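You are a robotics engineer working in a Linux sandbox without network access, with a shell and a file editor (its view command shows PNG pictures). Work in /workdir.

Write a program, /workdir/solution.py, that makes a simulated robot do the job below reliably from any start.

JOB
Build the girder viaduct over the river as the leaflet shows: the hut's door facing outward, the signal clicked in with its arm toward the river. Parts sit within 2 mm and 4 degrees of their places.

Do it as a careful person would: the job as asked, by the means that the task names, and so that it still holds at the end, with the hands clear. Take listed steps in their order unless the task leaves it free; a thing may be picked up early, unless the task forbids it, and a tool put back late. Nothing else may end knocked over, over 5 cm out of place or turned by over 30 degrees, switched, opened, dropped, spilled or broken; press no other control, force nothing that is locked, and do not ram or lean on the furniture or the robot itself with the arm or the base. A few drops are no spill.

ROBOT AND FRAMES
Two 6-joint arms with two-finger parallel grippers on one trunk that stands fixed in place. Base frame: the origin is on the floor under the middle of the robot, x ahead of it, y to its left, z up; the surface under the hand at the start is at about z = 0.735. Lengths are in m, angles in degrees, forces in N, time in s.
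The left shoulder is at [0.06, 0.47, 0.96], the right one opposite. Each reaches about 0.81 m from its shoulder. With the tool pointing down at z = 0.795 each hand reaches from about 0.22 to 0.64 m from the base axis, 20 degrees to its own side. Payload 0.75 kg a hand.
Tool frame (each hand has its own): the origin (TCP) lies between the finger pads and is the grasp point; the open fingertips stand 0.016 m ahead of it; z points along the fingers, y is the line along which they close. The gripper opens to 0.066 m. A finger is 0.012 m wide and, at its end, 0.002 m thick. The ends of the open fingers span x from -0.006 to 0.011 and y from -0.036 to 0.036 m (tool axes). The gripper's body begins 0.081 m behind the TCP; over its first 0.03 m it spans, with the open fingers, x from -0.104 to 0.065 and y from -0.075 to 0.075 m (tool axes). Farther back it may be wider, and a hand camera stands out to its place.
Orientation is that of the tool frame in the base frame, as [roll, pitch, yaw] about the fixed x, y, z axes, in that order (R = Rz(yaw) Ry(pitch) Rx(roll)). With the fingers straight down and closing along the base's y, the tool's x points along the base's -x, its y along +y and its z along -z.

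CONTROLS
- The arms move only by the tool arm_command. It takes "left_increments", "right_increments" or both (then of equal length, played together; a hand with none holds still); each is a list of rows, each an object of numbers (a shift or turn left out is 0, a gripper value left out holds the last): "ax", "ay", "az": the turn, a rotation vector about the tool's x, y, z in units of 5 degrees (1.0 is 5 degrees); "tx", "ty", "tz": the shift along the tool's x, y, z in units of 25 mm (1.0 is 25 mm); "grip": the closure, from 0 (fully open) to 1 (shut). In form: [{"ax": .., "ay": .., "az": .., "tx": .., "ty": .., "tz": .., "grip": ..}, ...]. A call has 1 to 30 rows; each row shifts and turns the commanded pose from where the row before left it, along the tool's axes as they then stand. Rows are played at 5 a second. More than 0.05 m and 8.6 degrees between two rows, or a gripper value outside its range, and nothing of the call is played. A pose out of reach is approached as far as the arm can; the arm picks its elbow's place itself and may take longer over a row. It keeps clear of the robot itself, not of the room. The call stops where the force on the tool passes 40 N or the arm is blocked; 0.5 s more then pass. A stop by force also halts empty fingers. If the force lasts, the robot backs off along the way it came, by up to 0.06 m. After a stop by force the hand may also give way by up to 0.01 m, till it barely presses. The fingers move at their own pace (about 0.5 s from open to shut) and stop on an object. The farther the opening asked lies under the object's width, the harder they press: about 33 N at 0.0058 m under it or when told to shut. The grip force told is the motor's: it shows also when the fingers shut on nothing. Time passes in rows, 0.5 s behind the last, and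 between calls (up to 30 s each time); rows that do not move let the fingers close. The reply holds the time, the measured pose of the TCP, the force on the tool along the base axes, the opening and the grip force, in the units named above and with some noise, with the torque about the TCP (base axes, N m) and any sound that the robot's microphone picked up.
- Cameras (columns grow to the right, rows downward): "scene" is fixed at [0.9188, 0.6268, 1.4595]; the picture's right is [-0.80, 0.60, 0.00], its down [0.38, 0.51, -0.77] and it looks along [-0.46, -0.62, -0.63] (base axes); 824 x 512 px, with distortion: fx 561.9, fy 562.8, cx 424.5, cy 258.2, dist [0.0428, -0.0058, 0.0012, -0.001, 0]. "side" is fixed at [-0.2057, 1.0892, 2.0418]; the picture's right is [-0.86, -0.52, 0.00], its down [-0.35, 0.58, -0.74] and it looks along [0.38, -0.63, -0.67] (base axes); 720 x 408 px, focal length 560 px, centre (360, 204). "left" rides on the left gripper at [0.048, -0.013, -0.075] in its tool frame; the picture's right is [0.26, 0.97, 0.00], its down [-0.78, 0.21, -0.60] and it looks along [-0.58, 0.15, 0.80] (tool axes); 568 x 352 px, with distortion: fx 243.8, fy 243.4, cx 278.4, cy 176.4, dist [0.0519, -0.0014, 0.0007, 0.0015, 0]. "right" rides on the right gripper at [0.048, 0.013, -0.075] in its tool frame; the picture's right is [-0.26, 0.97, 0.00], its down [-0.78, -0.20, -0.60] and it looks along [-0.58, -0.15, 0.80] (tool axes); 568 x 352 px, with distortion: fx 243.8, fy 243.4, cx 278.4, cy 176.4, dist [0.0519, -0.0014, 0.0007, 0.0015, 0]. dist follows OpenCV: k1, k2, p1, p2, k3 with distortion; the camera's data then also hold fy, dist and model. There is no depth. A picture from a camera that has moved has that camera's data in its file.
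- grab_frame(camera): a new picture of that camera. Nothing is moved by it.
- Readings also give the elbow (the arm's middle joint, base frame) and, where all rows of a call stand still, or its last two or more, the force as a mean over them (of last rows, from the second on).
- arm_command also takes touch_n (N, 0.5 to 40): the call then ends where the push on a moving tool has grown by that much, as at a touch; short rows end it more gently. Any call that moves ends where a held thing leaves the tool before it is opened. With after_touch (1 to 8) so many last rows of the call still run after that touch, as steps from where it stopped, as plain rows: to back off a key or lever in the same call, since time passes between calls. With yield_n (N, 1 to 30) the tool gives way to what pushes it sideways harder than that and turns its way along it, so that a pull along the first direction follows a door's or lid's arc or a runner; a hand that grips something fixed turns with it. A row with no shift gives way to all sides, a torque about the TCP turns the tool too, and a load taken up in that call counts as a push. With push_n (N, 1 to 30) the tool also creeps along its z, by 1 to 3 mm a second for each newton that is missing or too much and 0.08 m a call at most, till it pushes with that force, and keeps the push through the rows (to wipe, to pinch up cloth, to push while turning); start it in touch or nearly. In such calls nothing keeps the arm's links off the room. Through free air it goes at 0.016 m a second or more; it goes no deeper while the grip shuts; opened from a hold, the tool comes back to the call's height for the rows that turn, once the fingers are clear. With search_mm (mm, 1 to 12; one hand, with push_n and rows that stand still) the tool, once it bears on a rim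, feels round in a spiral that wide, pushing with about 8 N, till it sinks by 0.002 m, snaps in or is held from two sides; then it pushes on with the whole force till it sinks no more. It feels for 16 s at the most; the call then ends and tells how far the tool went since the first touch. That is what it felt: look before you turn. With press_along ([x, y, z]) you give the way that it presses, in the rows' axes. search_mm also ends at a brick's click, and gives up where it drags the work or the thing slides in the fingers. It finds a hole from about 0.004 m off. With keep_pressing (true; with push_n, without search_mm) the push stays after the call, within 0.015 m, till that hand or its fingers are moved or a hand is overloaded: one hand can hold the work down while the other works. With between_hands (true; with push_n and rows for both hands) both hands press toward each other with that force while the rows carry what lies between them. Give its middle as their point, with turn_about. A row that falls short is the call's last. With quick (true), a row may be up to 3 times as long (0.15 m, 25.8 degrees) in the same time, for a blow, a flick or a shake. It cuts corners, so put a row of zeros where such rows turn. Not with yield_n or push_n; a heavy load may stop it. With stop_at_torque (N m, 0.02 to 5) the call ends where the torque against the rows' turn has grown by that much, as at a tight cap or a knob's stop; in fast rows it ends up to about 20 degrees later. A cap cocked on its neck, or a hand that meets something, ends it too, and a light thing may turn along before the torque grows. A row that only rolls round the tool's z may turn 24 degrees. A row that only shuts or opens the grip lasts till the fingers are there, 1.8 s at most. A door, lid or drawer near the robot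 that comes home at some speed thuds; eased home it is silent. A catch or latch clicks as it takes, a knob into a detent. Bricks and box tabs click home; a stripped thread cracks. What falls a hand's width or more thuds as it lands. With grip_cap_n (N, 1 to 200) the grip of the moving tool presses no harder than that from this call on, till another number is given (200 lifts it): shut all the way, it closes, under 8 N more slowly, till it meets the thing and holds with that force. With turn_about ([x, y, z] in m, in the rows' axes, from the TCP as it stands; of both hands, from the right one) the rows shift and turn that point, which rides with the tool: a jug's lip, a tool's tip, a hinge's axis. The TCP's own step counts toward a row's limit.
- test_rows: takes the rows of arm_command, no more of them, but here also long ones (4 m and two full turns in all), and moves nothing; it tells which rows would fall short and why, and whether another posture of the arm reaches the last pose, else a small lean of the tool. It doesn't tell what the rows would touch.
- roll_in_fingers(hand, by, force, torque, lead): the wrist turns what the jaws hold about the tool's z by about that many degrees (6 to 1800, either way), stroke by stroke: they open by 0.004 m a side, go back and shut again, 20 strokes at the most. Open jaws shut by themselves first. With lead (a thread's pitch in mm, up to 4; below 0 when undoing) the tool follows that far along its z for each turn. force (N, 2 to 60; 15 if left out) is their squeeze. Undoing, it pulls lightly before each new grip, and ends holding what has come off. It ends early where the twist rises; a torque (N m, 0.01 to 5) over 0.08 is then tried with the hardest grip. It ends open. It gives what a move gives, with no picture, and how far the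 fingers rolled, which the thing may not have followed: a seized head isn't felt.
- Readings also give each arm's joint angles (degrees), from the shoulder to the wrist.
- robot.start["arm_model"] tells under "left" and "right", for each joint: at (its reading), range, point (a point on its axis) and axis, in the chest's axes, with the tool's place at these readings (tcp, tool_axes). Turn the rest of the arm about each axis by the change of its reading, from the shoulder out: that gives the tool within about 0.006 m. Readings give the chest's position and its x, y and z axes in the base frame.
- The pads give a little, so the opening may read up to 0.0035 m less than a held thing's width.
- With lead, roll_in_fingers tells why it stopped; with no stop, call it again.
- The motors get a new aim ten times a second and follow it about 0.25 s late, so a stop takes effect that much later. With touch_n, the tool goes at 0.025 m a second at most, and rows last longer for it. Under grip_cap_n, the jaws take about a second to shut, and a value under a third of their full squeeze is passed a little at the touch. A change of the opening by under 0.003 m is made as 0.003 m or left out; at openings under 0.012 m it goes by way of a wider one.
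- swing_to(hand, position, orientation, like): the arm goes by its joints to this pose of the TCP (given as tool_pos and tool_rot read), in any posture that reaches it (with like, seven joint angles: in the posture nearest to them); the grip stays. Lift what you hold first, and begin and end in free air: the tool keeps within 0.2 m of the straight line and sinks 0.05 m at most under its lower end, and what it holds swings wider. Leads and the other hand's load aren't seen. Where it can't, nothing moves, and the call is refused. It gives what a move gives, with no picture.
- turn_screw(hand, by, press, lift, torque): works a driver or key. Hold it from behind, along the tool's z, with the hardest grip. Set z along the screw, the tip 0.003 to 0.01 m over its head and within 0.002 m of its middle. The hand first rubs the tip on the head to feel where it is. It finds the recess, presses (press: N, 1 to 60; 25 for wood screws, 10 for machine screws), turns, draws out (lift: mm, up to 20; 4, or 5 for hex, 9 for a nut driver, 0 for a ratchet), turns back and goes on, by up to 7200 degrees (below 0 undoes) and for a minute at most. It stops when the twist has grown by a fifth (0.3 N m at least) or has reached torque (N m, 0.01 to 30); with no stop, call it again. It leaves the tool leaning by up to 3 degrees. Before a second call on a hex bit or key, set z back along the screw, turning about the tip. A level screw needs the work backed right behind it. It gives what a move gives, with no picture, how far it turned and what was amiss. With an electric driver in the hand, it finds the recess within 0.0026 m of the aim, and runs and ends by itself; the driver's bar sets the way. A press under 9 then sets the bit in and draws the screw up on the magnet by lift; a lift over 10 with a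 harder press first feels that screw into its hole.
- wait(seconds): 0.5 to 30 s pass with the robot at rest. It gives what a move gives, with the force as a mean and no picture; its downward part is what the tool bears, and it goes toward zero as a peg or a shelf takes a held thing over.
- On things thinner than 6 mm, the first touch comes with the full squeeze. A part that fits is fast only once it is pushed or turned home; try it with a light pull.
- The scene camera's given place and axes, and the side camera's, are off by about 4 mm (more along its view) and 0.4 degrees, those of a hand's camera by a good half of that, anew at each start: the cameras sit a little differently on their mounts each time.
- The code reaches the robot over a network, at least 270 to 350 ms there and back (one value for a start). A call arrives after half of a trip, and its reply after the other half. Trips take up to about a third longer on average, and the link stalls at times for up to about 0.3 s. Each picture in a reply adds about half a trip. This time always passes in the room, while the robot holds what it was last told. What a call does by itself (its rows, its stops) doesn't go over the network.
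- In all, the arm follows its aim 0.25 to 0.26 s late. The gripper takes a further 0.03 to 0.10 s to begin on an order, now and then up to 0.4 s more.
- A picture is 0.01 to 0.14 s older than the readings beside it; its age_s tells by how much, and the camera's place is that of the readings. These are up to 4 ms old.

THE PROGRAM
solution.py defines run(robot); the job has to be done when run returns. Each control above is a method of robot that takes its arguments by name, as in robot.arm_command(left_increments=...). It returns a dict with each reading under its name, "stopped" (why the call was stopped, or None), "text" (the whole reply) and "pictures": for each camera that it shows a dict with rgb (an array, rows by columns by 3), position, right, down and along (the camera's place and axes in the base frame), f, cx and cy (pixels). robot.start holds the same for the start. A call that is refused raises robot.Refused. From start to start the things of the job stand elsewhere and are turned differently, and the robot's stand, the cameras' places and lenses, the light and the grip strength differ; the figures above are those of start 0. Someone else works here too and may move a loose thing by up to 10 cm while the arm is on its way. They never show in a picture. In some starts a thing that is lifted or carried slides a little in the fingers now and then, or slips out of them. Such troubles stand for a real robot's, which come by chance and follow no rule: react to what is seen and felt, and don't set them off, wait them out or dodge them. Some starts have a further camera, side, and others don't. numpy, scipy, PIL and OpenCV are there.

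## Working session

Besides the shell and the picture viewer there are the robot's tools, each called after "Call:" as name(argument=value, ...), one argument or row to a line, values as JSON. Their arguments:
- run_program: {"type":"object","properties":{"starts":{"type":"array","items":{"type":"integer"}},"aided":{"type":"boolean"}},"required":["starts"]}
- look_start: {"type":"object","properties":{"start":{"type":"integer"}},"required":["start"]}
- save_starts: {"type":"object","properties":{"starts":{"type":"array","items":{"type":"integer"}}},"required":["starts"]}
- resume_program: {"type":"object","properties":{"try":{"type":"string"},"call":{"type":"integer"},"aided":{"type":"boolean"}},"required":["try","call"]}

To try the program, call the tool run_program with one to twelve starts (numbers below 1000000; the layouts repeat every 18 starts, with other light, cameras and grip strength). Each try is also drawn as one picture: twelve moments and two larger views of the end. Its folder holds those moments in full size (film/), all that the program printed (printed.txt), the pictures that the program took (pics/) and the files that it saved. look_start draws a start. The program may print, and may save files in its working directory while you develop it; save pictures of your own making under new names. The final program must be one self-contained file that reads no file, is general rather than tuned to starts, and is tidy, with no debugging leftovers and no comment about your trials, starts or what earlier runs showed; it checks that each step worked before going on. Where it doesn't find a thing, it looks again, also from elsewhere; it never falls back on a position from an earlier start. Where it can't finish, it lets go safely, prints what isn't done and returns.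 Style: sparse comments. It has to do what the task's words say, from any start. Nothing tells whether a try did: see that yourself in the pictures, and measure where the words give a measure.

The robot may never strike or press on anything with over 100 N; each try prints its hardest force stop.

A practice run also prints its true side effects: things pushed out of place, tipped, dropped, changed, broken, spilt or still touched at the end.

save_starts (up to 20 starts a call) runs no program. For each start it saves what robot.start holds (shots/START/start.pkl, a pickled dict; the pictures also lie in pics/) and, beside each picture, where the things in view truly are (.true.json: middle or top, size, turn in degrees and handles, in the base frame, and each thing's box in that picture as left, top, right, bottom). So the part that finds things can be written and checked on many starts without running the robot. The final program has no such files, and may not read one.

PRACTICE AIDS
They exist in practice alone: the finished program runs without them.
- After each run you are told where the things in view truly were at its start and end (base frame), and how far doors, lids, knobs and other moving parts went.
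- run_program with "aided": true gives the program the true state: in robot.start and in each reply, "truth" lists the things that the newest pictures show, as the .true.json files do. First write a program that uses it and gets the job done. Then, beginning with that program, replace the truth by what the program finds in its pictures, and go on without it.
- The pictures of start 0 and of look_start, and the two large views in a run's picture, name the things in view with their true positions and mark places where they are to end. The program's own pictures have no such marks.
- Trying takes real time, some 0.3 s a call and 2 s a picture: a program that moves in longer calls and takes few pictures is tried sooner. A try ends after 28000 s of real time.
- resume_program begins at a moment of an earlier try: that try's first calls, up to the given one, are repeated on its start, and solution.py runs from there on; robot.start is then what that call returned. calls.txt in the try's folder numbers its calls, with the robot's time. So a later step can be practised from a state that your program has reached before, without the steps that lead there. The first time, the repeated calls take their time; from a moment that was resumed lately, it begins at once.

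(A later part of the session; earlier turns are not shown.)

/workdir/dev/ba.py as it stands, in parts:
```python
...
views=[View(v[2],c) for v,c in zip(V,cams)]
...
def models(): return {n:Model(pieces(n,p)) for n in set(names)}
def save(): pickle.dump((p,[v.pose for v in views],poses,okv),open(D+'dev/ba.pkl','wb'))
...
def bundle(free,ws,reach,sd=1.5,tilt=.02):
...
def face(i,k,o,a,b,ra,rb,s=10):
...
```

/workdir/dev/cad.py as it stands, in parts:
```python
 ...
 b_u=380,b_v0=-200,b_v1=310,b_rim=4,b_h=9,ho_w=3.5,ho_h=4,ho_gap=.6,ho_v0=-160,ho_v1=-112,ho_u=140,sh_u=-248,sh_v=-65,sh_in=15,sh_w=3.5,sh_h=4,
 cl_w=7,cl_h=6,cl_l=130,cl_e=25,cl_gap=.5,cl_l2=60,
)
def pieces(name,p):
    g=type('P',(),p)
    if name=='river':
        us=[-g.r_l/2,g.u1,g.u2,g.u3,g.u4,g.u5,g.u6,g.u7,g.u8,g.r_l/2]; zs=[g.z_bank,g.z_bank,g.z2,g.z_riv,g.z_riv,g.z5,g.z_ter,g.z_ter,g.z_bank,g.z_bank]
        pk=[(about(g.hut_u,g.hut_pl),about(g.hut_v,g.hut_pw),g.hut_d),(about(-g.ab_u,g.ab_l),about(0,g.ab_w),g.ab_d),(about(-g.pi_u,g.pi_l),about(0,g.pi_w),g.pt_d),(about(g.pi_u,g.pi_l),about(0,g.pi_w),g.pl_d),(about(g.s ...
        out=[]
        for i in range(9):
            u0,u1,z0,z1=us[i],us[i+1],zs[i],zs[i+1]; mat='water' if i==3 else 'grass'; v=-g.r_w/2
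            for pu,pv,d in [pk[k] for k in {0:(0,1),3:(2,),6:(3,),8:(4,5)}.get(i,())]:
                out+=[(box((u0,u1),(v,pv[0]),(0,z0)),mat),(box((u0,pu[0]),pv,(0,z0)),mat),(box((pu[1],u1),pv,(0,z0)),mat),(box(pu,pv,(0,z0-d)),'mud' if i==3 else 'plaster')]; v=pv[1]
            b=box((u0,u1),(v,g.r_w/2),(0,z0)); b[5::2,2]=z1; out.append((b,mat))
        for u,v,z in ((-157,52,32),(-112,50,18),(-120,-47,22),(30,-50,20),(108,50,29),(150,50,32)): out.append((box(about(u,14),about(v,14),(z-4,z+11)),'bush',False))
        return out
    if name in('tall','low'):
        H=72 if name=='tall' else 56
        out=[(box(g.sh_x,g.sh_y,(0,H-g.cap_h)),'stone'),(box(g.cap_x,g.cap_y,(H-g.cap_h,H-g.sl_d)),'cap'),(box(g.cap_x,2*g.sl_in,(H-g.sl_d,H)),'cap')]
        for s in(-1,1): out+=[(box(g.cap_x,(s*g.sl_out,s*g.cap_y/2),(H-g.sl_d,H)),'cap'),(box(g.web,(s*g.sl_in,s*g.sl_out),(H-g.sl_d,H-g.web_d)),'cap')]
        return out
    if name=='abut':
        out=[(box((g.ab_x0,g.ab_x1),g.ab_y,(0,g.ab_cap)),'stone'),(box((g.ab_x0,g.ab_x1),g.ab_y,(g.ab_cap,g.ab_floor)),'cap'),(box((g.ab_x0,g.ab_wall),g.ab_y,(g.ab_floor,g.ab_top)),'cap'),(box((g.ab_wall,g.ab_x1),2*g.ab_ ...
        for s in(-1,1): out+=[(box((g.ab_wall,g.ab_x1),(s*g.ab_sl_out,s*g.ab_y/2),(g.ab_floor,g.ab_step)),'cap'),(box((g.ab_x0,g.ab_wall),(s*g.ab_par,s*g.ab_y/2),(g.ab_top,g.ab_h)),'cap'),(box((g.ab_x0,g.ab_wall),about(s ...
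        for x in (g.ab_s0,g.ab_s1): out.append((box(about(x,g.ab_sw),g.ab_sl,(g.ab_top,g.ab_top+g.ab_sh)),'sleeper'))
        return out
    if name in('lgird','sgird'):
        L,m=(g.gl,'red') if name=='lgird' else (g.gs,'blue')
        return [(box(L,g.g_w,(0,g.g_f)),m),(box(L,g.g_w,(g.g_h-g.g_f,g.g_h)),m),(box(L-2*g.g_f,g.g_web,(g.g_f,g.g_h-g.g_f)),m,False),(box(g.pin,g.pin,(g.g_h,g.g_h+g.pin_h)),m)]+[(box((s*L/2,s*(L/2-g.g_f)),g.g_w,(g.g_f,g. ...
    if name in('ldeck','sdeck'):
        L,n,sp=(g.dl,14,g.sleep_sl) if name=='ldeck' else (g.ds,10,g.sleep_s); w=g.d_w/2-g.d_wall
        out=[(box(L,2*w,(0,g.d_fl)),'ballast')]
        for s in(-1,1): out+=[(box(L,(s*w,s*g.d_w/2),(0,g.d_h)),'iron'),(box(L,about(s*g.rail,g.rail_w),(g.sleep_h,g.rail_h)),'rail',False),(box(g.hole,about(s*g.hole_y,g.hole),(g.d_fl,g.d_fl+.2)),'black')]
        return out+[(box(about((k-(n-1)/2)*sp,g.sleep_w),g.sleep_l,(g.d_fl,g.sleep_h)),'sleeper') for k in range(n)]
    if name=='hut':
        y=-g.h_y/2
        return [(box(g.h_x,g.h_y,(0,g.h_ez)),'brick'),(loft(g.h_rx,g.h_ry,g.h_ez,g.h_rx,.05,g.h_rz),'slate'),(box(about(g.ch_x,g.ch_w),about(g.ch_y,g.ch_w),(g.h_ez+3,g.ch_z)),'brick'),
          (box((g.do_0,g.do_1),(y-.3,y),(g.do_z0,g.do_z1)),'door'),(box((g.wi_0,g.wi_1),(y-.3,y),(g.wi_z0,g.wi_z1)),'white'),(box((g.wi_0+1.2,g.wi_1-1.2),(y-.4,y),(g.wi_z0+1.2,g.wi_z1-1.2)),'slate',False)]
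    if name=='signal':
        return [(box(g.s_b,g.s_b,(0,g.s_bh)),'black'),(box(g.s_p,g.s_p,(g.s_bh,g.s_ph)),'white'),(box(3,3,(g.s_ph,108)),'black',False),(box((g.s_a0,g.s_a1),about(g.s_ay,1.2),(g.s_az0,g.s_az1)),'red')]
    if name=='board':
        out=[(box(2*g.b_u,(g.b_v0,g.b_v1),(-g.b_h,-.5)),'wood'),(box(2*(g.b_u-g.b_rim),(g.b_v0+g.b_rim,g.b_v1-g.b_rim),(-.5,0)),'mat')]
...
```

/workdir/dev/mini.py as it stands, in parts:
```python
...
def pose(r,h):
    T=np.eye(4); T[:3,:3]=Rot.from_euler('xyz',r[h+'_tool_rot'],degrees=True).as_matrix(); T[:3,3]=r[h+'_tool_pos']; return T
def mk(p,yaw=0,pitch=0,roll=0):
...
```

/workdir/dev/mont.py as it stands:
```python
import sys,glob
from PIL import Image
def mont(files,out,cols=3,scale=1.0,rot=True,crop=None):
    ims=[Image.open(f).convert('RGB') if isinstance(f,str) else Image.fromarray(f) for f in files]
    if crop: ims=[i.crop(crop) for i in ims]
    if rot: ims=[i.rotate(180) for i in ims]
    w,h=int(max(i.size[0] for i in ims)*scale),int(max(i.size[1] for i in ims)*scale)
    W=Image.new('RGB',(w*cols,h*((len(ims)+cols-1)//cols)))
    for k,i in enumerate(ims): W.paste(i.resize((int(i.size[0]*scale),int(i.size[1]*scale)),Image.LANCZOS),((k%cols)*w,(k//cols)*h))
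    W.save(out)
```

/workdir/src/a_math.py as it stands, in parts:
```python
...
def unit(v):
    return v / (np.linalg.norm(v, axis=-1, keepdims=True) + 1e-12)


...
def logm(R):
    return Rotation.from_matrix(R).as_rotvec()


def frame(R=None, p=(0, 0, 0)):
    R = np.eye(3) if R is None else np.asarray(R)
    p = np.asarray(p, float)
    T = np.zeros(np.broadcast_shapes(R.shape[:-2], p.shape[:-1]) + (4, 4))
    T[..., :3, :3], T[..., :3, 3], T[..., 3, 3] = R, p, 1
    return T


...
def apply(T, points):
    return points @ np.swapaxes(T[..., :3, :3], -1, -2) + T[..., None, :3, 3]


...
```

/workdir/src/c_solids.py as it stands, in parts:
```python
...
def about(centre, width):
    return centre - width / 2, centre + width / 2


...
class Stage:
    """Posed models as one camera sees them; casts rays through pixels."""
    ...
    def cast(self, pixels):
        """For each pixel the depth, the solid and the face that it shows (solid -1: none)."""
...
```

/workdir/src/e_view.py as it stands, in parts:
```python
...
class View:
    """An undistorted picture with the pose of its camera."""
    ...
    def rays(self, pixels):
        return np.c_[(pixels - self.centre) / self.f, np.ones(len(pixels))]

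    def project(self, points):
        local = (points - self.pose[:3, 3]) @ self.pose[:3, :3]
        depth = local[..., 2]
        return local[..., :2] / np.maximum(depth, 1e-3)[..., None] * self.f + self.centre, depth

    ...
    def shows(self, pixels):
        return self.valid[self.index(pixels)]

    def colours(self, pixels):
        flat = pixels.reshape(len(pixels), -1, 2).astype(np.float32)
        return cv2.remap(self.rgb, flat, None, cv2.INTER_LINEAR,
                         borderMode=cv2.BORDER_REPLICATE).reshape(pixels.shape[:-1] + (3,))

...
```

View /workdir/dev/a.png

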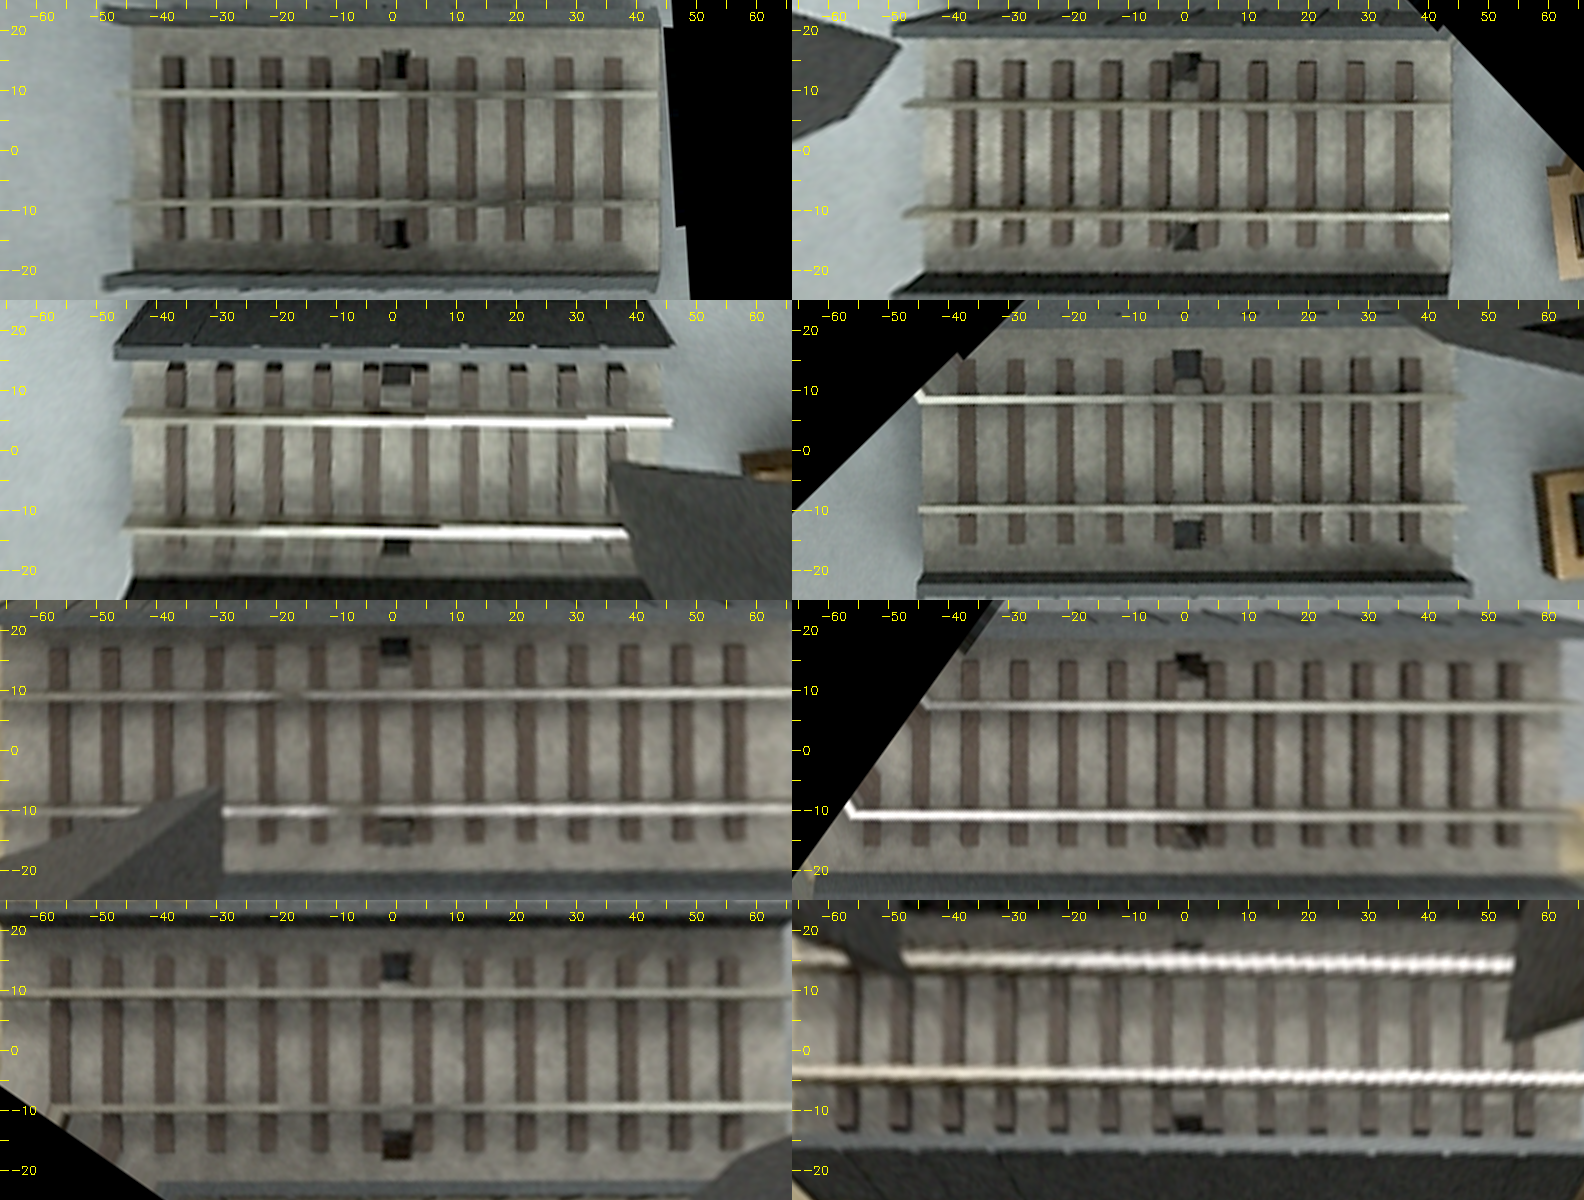

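```bash
cd /workdir/dev; python3 - <<'E'
s=open('cad.py').read()
s=s.replace("cl_l2=60,","cl_l2=60,pl_x=21,pl_y=45,pl_h=6,ab_plx=37,ab_ply=51,ab_plh=6,base=1.5,ab_ux0=-19,ab_ux1=19,ab_uy=52,g_end=1,sg_h=5.8,")
s=s.replace("out=[(box(g.sh_x,g.sh_y,(0,H-g.cap_h)),'stone'),","out=[(box(g.pl_x,g.pl_y,(0,g.pl_h)),'stone'),(box(g.sh_x,g.sh_y,(g.pl_h,H-g.cap_h)),'stone'),")
s=s.replace("out=[(box((g.ab_x0,g.ab_x1),g.ab_y,(0,g.ab_cap)),'stone'),(box((g.ab_x0,g.ab_x1),g.ab_y,(g.ab_cap,g.ab_floor)),'cap'),","out=[(box(g.ab_plx,g.ab_ply,(0,g.ab_plh)),'stone'),(box((g.ab_x0,g.ab_x1),g.ab_y,(g.ab_plh,g.ab_floor)),'stone'),")
s=s.replace("(box((g.ab_x0,g.ab_wall),g.ab_y,(g.ab_floor,g.ab_top)),'cap')","(box((g.ab_x0,g.ab_wall),g.ab_y,(g.ab_floor,g.ab_top)),'stone')")
s=s.replace("(box(L-2*g.g_f,","(box(L-2*g.g_end,").replace("s*(L/2-g.g_f))","s*(L/2-g.g_end))")
s=s.replace("(box(g.hole,about(s*g.hole_y,g.hole),(g.d_fl,g.d_fl+.2)),'black')","(box(g.hole,about(s*g.hole_y,g.hole),(g.d_fl,g.d_fl+.05)),'black')")
s=s.replace("box(about((k-(n-1)/2)*sp,g.sleep_w),g.sleep_l,(g.d_fl,g.sleep_h))","box(about((k-(n-1)/2)*sp,g.sleep_w),g.sleep_l,(g.d_fl,g.sleep_h))")
s=s.replace("(0,z0)),mat),(box((u0,pu[0])","(0,z0)),mat),(box((u0,pu[0])")
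open('cad.py','w').write(s)
E
cat > /tmp/c3.py <<'E'
exec(open('/workdir/dev/ba.py').read())
p.update(d_fl=5,sleep_h=6.2,rail_h=8.7,rail=8.75,sleep_s=8.1,sleep_sl=8.45,sleep_w=3,hole=4.8,hole_y=14,d_w=43,d_wall=1.5,ab_x0=-18.7,ab_x1=18.7,ab_wall=7,ab_floor=40,ab_step=46,ab_top=65,ab_h=72,ab_sl_in=9.5,ab_sl_out=18.5,s_az0=96,s_az1=101,s_ay=-2.8,s_a1=6,pin_h=6,pin=3,z_bank=36,z_riv=10,z_ter=26,s_bh=21)
poses[5]=poses[5]@frame(None,(-.75,0,0)); poses[4]=poses[4]@frame(None,(-.75,0,0))
t=time.time()
fixed=set('r_l r_w b_h'.split())
free=[k for k in p if k not in fixed]
for reach,ws in ((4,(2,1.5,1)),(3,(1.5,1,.8)),(3,(1.2,.8,.7)),(2.5,(1,.7,.6))):
    sd=bundle(free,ws,reach); print(time.time()-t)
save()
print(' '.join(f'{k}={v:.2f}'+(f'({sd[k]:.1f})' if sd.get(k,0)>.15 else '') for k,v in p.items()))
for n,T in zip(names,poses): print(n,T[:3,3],np.degrees(logm(T[:3,:3])))
ims=[face(i,2,(s*10,0,0),ey,ez,(-30,30),(-5,80),5) for i in (0,1,4,5) for s in [np.sign((inv(poses[2])@views[i].pose)[0,3])]]+[face(i,5,(s*19,0,0),ey,ez,(-30,30),(-5,80),5) for i in (60,61,64,65) for s in [np.sign((inv(poses[5])@views[i].pose)[0,3])]]+[face(62,5,(0,s*26,0),ex,ez,(-30,30),(-5,80),5) for s in [np.sign((inv(poses[5])@views[62].pose)[1,3])]]+[face(i,16,(0,-2.5,0),ex,ez,(-30,30),(30,115),5) for i in (26,)]
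mont(ims,'/workdir/dev/a.png',5,rot=False)
E
python3 /tmp/c3.py
```

```text
n 59218 rms 0.43 mad 0.355
6.663101434707642
n 60326 rms 0.366 mad 0.305
13.020373106002808
n 61639 rms 0.32 mad 0.258
19.71928596496582
n 53690 rms 0.281 mad 0.226
26.188292503356934
r_l=372.00 r_w=124.00 z_bank=35.72 z_riv=9.73 z_ter=25.78 u1=-135.02 u2=-107.58(0.4) z2=22.39(0.2) u3=-94.23 u4=13.93 u5=25.27(1.3) z5=16.20(0.8) u6=41.97 u7=89.28(0.3) u8=127.93(0.3) ab_u=157.98 ab_l=38.48 ab_w=52.43 ab_d=5.69 pi_u=62.01 pi_l=22.44 pi_w=46.35 pt_d=5.74 pl_d=5.81 hut_u=-158.00 hut_v=-46.98 hut_pl=30.51 hut_pw=20.46 hut_d=5.69 sg_u=158.00 sg_v=-46.99 sg_p=14.51 sg_d=5.87 sh_x=19.58 sh_y=43.51 cap_x=28.18 cap_y=52.09 cap_h=10.99 sl_d=6.04 sl_in=9.50 sl_out=18.46 web=1.21 web_d=1.06 ab_x0=-19.01 ab_x1=19.02 ab_y=52.44 ab_wall=7.02 ab_step=45.57 ab_floor=39.07 ab_top=65.69 ab_par=20.96 ab_h=71.70 ab_sl_in=9.65 ab_sl_out=18.66 ab_cap=38.69(1.5) ab_capx=19.50(1.5) ab_capy=52.50(1.5) ab_s0=-9.97 ab_s1=-1.95 ab_sw=2.91 ab_sl=29.79(1.5) ab_sh=1.46 gl=121.86 gs=86.83 g_w=8.25 g_h=19.62 g_f=0.25 g_web=3.00(1.5) pin=2.89 pin_h=6.30 dl=122.93 ds=87.28 d_w=44.25 d_h=11.77 d_wall=2.16 d_fl=5.89 rail=8.75(1.5) rail_w=1.00(1.5) rail_h=8.70(1.5) sleep_l=30.11 sleep_w=2.96 sleep_h=6.73(1.5) sleep_s=8.01 sleep_sl=8.12 hole=4.85 hole_y=13.98 h_x=29.83 h_y=19.90 h_z=30.00(1.5) h_rx=32.03 h_ry=22.16 h_rz=37.78 h_ez=29.65 ch_x=10.00 ch_y=3.01 ch_w=4.04 ch_z=42.73 do_0=-11.05 do_1=-1.98 do_z0=5.56(0.2) do_z1=27.29(0.3) wi_0=2.68 wi_1=12.24 wi_z0=14.70(0.2) wi_z1=26.19(0.2) s_b=14.26 s_bh=21.19 s_p=4.52 s_ph=105.17 s_a0=-21.93 s_a1=7.32(0.2) s_az0=95.84 s_az1=101.70 s_ay=-2.49 b_u=379.71 b_v0=-204.57 b_v1=315.17 b_rim=3.47 b_h=9.00 ho_w=3.57 ho_h=3.84 ho_gap=1.15 ho_v0=-160.05 ho_v1=-112.00 ho_u=139.98 sh_u=-239.99 sh_v=-64.99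 sh_in=16.45 sh_w=3.47 sh_h=5.98 cl_w=8.17 cl_h=4.91 cl_l=129.86(0.4) cl_e=25.80 cl_gap=0.47 cl_l2=62.21 pl_x=21.61 pl_y=45.69 pl_h=9.08 ab_plx=37.77 ab_ply=51.99 ab_plh=9.56 base=1.50(1.5) ab_ux0=-19.00(1.5) ab_ux1=19.00(1.5) ab_uy=52.00(1.5) g_end=0.72 sg_h=5.80(1.5)
river [455. -50. 744.] [  0.  -0. -90.]
board [455.03 -49.95 743.77] [  0.03   0.01 -89.98]
tall [474.93 296.19 744.05] [   0.      0.13 -112.83]
low [576.1  294.19 743.96] [  0.06  -0.   -15.98]
abut [ 585.28 -299.99  743.98] [ 0.   -0.02 76.89]
abut [ 366.12 -407.01  744.09] [  0.04  -0.   -97.81]
lgird [294.99 -50.03 744.01] [ -0.08   0.09 -89.98]
lgird [343.03 -49.94 744.04] [ -0.03  -0.03 -89.99]
sgird [294.89  89.96 744.06] [ -0.1    0.04 -89.93]
sgird [ 294.94 -190.03  743.94] [ -0.09   0.02 -89.93]
sgird [347.9  197.98 744.23] [ -0.13   0.06 -93.42]
sgird [ 343.03 -190.02  744.08] [ -0.01  -0.02 -90.02]
ldeck [265.47 294.16 743.63] [ -0.12   0.   -90.5 ]
sdeck [ 322.02 -297.04  743.92] [-0.01  0.02 83.01]
sdeck [ 540.29 -412.12  743.99] [ 0.01  0.01 81.62]
hut [384.9  308.06 744.17] [  0.01  -0.03 132.04]
signal [389.95 190.07 744.  ] [  0.05   0.06 -89.71]
```

View /workdir/dev/a.png

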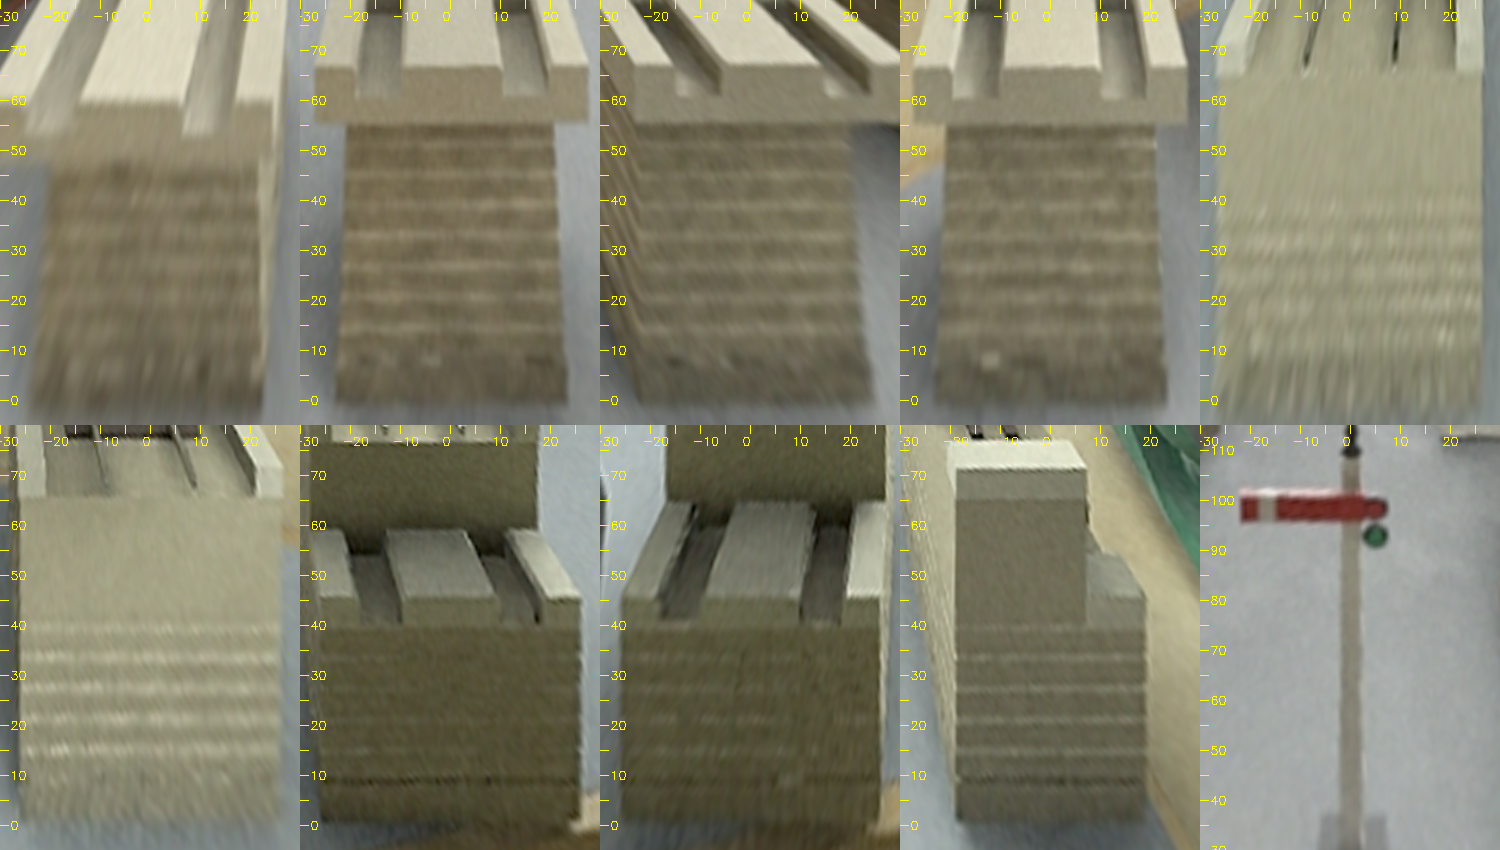

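```bash
cd /workdir/dev; cat > /tmp/c5.py <<'E'
exec(open('/workdir/dev/ba.py').read())
M=models()
def ortho(k,X,n,ids,occl=True):
    sh=X.shape[:2]; P=apply(poses[k],X.reshape(-1,3)); acc=np.zeros((len(P),3)); W=np.zeros(len(P)); N=poses[k][:3,:3]@n
    for i in ids:
        v=views[i]; q,d=v.project(P); r=unit(v.pose[:3,3]-P); ok=(d>20)&v.shows(q)&(r@N>.1)
        if ok.sum()<50: continue
        j=np.nonzero(ok)[0]
        if occl:
            st=Stage(v,[(M[nn],T) for nn,T in zip(names,poses)]); hit=np.concatenate([st.cast(q[a])[0] for a in np.array_split(j,len(j)//20000+1)]); j=j[hit>d[j]-3]
        if not len(j): continue
        w=((r@N)[j]/d[j]**2*1e4)**3
        c=np.concatenate([v.colours(q[a]) for a in np.array_split(j,len(j)//20000+1)])
        acc[j]+=c*w[:,None]; W[j]+=w
    return (255*((acc/(W[:,None]+1e-12)).clip(0,255)/255)**.8).astype(np.uint8).reshape(sh+(3,))
def ticks(im,ra,rb,s,step=10):
    im=np.ascontiguousarray(im)
    for x in range(int(np.ceil(ra[0]/step)*step),int(ra[1]),step):
        cv2.line(im,(int((x-ra[0])*s),0),(int((x-ra[0])*s),8),(255,255,0)); 
        if x%(2*step)==0: cv2.putText(im,str(x),(int((x-ra[0])*s)-12,20),0,.4,(255,255,0))
    for y in range(int(np.ceil(rb[0]/step)*step),int(rb[1]),step):
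        cv2.line(im,(0,int((rb[1]-y)*s)),(8,int((rb[1]-y)*s)),(255,255,0)); cv2.putText(im,str(y),(10,int((rb[1]-y)*s)+4),0,.4,(255,255,0))
    return im
if __name__=='__main__':
  s=4; ra=(-200,200)
  A,B=np.meshgrid(np.arange(*ra,1/s),np.arange(-3,50,1/s)[::-1])
  a=ticks(ortho(0,np.stack([A,A*0-62,B],-1),-ey,range(95)),ra,(-3,50),s)
  A,B=np.meshgrid(np.arange(*ra,1/s),np.arange(-75,75,1/s)[::-1])
  Z=np.interp(A,[-135,-107.6,-94,14,25,42,89,128],[35.7,22.4,9.7,9.7,16,25.8,25.8,35.7])*(abs(A)<186)*(abs(B)<62)
  b=ticks(ortho(0,np.stack([A,B,Z],-1),ez,list(range(50,60))+list(range(81,95))),ra,(-75,75),s)
  cv2.imwrite('/workdir/dev/a.png',np.vstack([a,b])[...,::-1])
E
time python3 /tmp/c5.py
```

```text
real	0m48.412s
user	0m59.086s
sys	0m0.678s
```

View /workdir/dev/a.png

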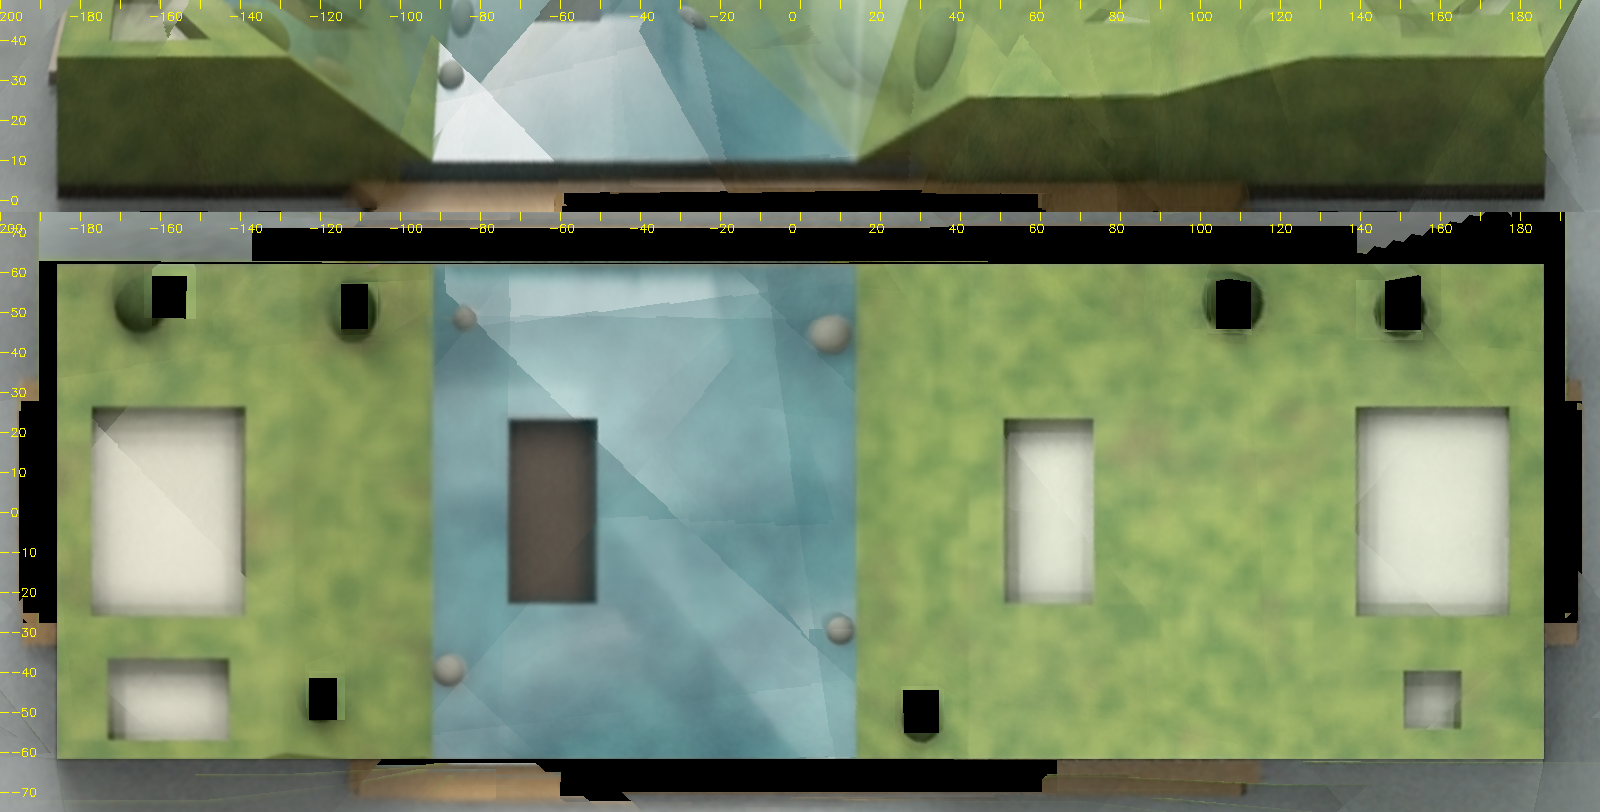

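```bash
cd /workdir/dev; cat > /tmp/c6.py <<'E'
exec(open('/workdir/dev/ba.py').read())
A=pickle.load(open(D+'runs/005_start8/views.pkl','rb'))[95:]
print([(a[0],a[1],a[3][a[1]+'_width']) for a in A])
ims=[]
for a in A[:6]:
    v=View(a[2]); ims.append((255*(v.rgb.clip(0,255)/255)**.55).astype(np.uint8))
mont(ims,'/workdir/dev/a.png',2,scale=1.4,rot=False)
E
python3 /tmp/c6.py
```

```text
[('grip', 'right', 0.066), ('grip', 'right', 0.0499), ('grip', 'right', 0.0329), ('grip', 'right', 0.017), ('grip', 'right', 0.0), ('grip', 'right', 0.066), ('grip', 'left', 0.066), ('grip', 'left', 0.0499), ('grip', 'left', 0.0329), ('grip', 'left', 0.0161), ('grip', 'left', 0.0), ('grip', 'left', 0.066)]
```

View /workdir/dev/a.png

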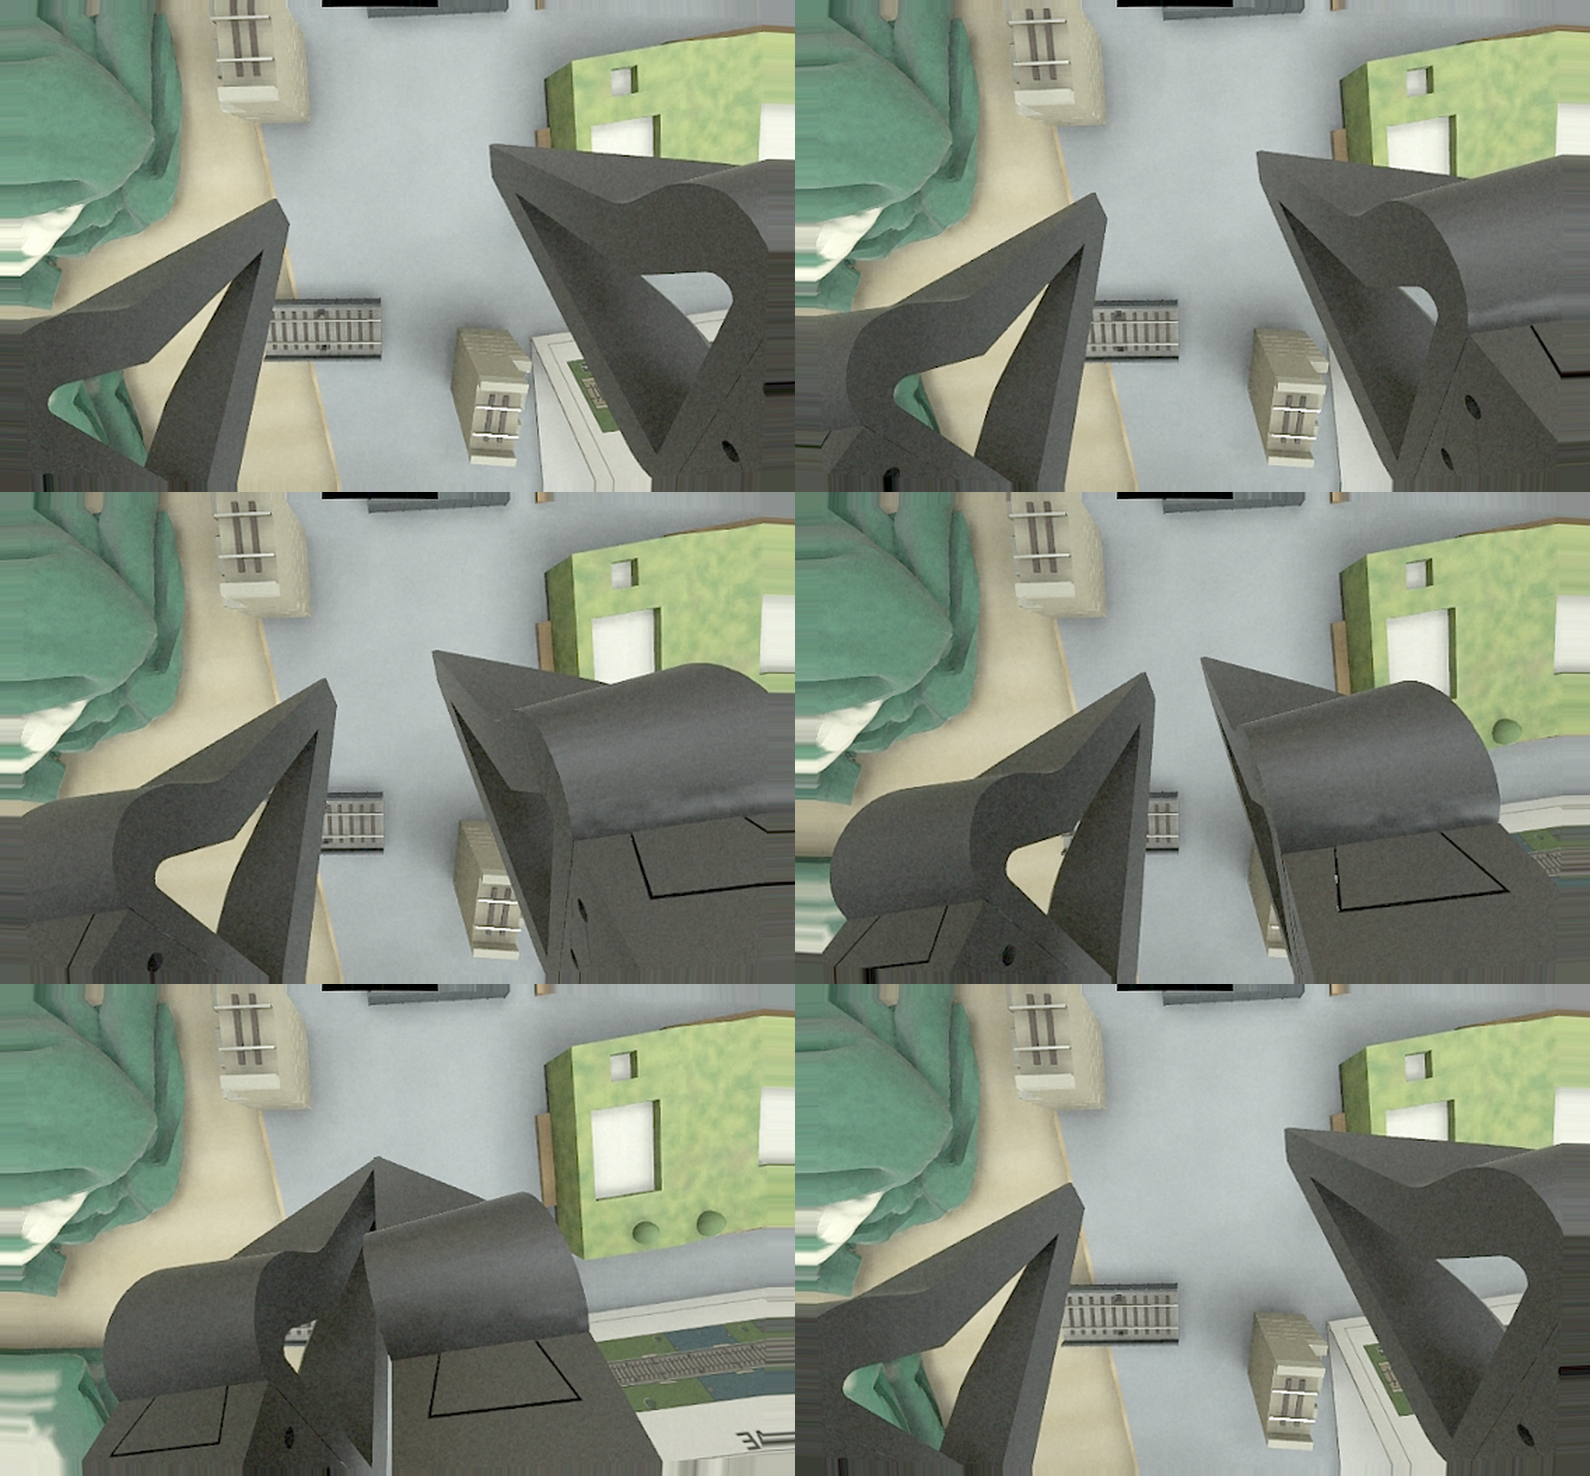

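```bash
cd /workdir/dev; cat > /tmp/c6.py <<'E'
exec(open('/workdir/dev/ba.py').read())
A=pickle.load(open(D+'runs/005_start8/views.pkl','rb'))[95:]
def tool(r,h): return frame(Rotation.from_euler('xyz',r[h+'_tool_rot'],degrees=True).as_matrix(),np.array(r[h+'_tool_pos'])*1000)
FV=[]
for a in A:
    v=View(a[2]); v.pose=inv(tool(a[3],a[1]))@v.pose; FV.append((v,a[3][a[1]+'_width']*1000,a[1]))
print(FV[0][0].pose,FV[6][0].pose)
def tri(obs,s):
    H=np.zeros((3,3)); b=np.zeros(3); L=[]
    for i,q in obs:
        v,w,_=FV[i]; d=unit(v.pose[:3,:3]@v.rays(np.array([q])/1.4-.15)[0]); o=v.pose[:3,3]-[0,s*w/2,0]; Q=np.eye(3)-np.outer(d,d); H+=Q; b+=Q@o; L.append((Q,o))
    x=np.linalg.solve(H,b); return x,[round(float(np.linalg.norm(Q@(x-o))),2) for Q,o in L]
print('tipA',tri([(0,(276,198)),(1,(300,192)),(2,(326,186)),(3,(351,180)),(4,(377,173))],-1))
print('tipB',tri([(0,(289,224)),(1,(312,218)),(2,(336,213)),(3,(360,208))],-1))
print('apex',tri([(0,(263,250)),(1,(289,245)),(2,(318,237)),(3,(345,230))],-1))
print('tipA+',tri([(0,(490,144)),(1,(462,151)),(2,(433,158)),(3,(406,165)),(4,(377,173))],1))
print('tipB+',tri([(0,(492,176)),(1,(465,182)),(2,(437,189))],1))
print('apex+',tri([(0,(517,194)),(1,(484,201)),(2,(450,209))],1))
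print('base+',tri([(0,(657,452)),(1,(603,457)),(2,(548,462))],1))
print('root+',tri([(1,(672,340)),(2,(570,347)),(3,(487,354)),(4,(392,376))],1))
print('root outer+',tri([(3,(703,332)),(4,(588,347))],1))
print('top outer+',tri([(2,(710,171)),(3,(615,189)),(4,(525,208))],1))
print('root-',tri([(1,(68,425)),(2,(128,416)),(3,(188,406)),(4,(262,396))],-1))
ims=[]
for i,s in((0,1),(0,-1),(6,1),(6,-1)):
    v,w,_=FV[i]; X,Z=np.meshgrid(np.arange(-30,45,1/6),np.arange(-75,22,1/6)[::-1]); P=np.stack([X,s*(w/2+.02*(16-Z)),Z],-1)
    q=v.project(P.reshape(-1,3))[0].reshape(X.shape+(2,)).astype(np.float32); im=(255*(cv2.remap(v.rgb,q,None,cv2.INTER_CUBIC).clip(0,255)/255)**.55).astype(np.uint8)
    for x in range(-30,45,10): cv2.line(im,((x+30)*6,0),((x+30)*6,600),(255,255,0)); cv2.putText(im,str(x),((x+30)*6+2,12),0,.4,(255,0,0))
    for z in range(-70,22,10): cv2.line(im,(0,(22-z)*6),(600,(22-z)*6),(255,255,0)); cv2.putText(im,str(z),(2,(22-z)*6-2),0,.4,(255,0,0))
    ims.append(im)
mont(ims,'/workdir/dev/a.png',4,rot=False)
E
python3 /tmp/c6.py
```

```text
[[ -0.26  -0.78  -0.58  48.16]
 [  0.97  -0.21  -0.15  12.04]
 [  0.    -0.6    0.8  -75.29]
 [  0.     0.     0.     1.  ]] [[  0.26  -0.78  -0.58  47.66]
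 [  0.97   0.21   0.15 -12.41]
 [  0.    -0.6    0.8  -75.21]
 [  0.     0.     0.     1.  ]]
tipA (array([ 7.6 , -2.01, 18.5 ]), [0.22, 0.08, 0.07, 0.26, 0.09])
tipB (array([-2.46, -2.41, 18.98]), [0.18, 0.25, 0.11, 0.33])
apex (array([ 1.48, -3.81,  0.41]), [0.09, 0.34, 0.1, 0.19])
tipA+ (array([ 7.4 , -2.07, 19.63]), [0.25, 0.11, 0.2, 0.13, 0.24])
tipB+ (array([-2.54, -2.48, 19.65]), [0.08, 0.1, 0.11])
apex+ (array([ 1.15, -0.58,  0.55]), [0.08, 0.1, 0.1])
base+ (array([-20.11,   5.45, -50.96]), [0.05, 0.1, 0.05])
root+ (array([ 18.4 ,   5.21, -55.81]), [0.61, 0.07, 0.68, 0.29])
root outer+ (array([ 20.48,  22.5 , -57.45]), [0.22, 0.22])
top outer+ (array([ 27.7 ,  21.06, -45.76]), [0.18, 0.15, 0.22])
root- (array([ 18.74,  -9.18, -56.15]), [0.19, 0.1, 0.28, 0.21])
```

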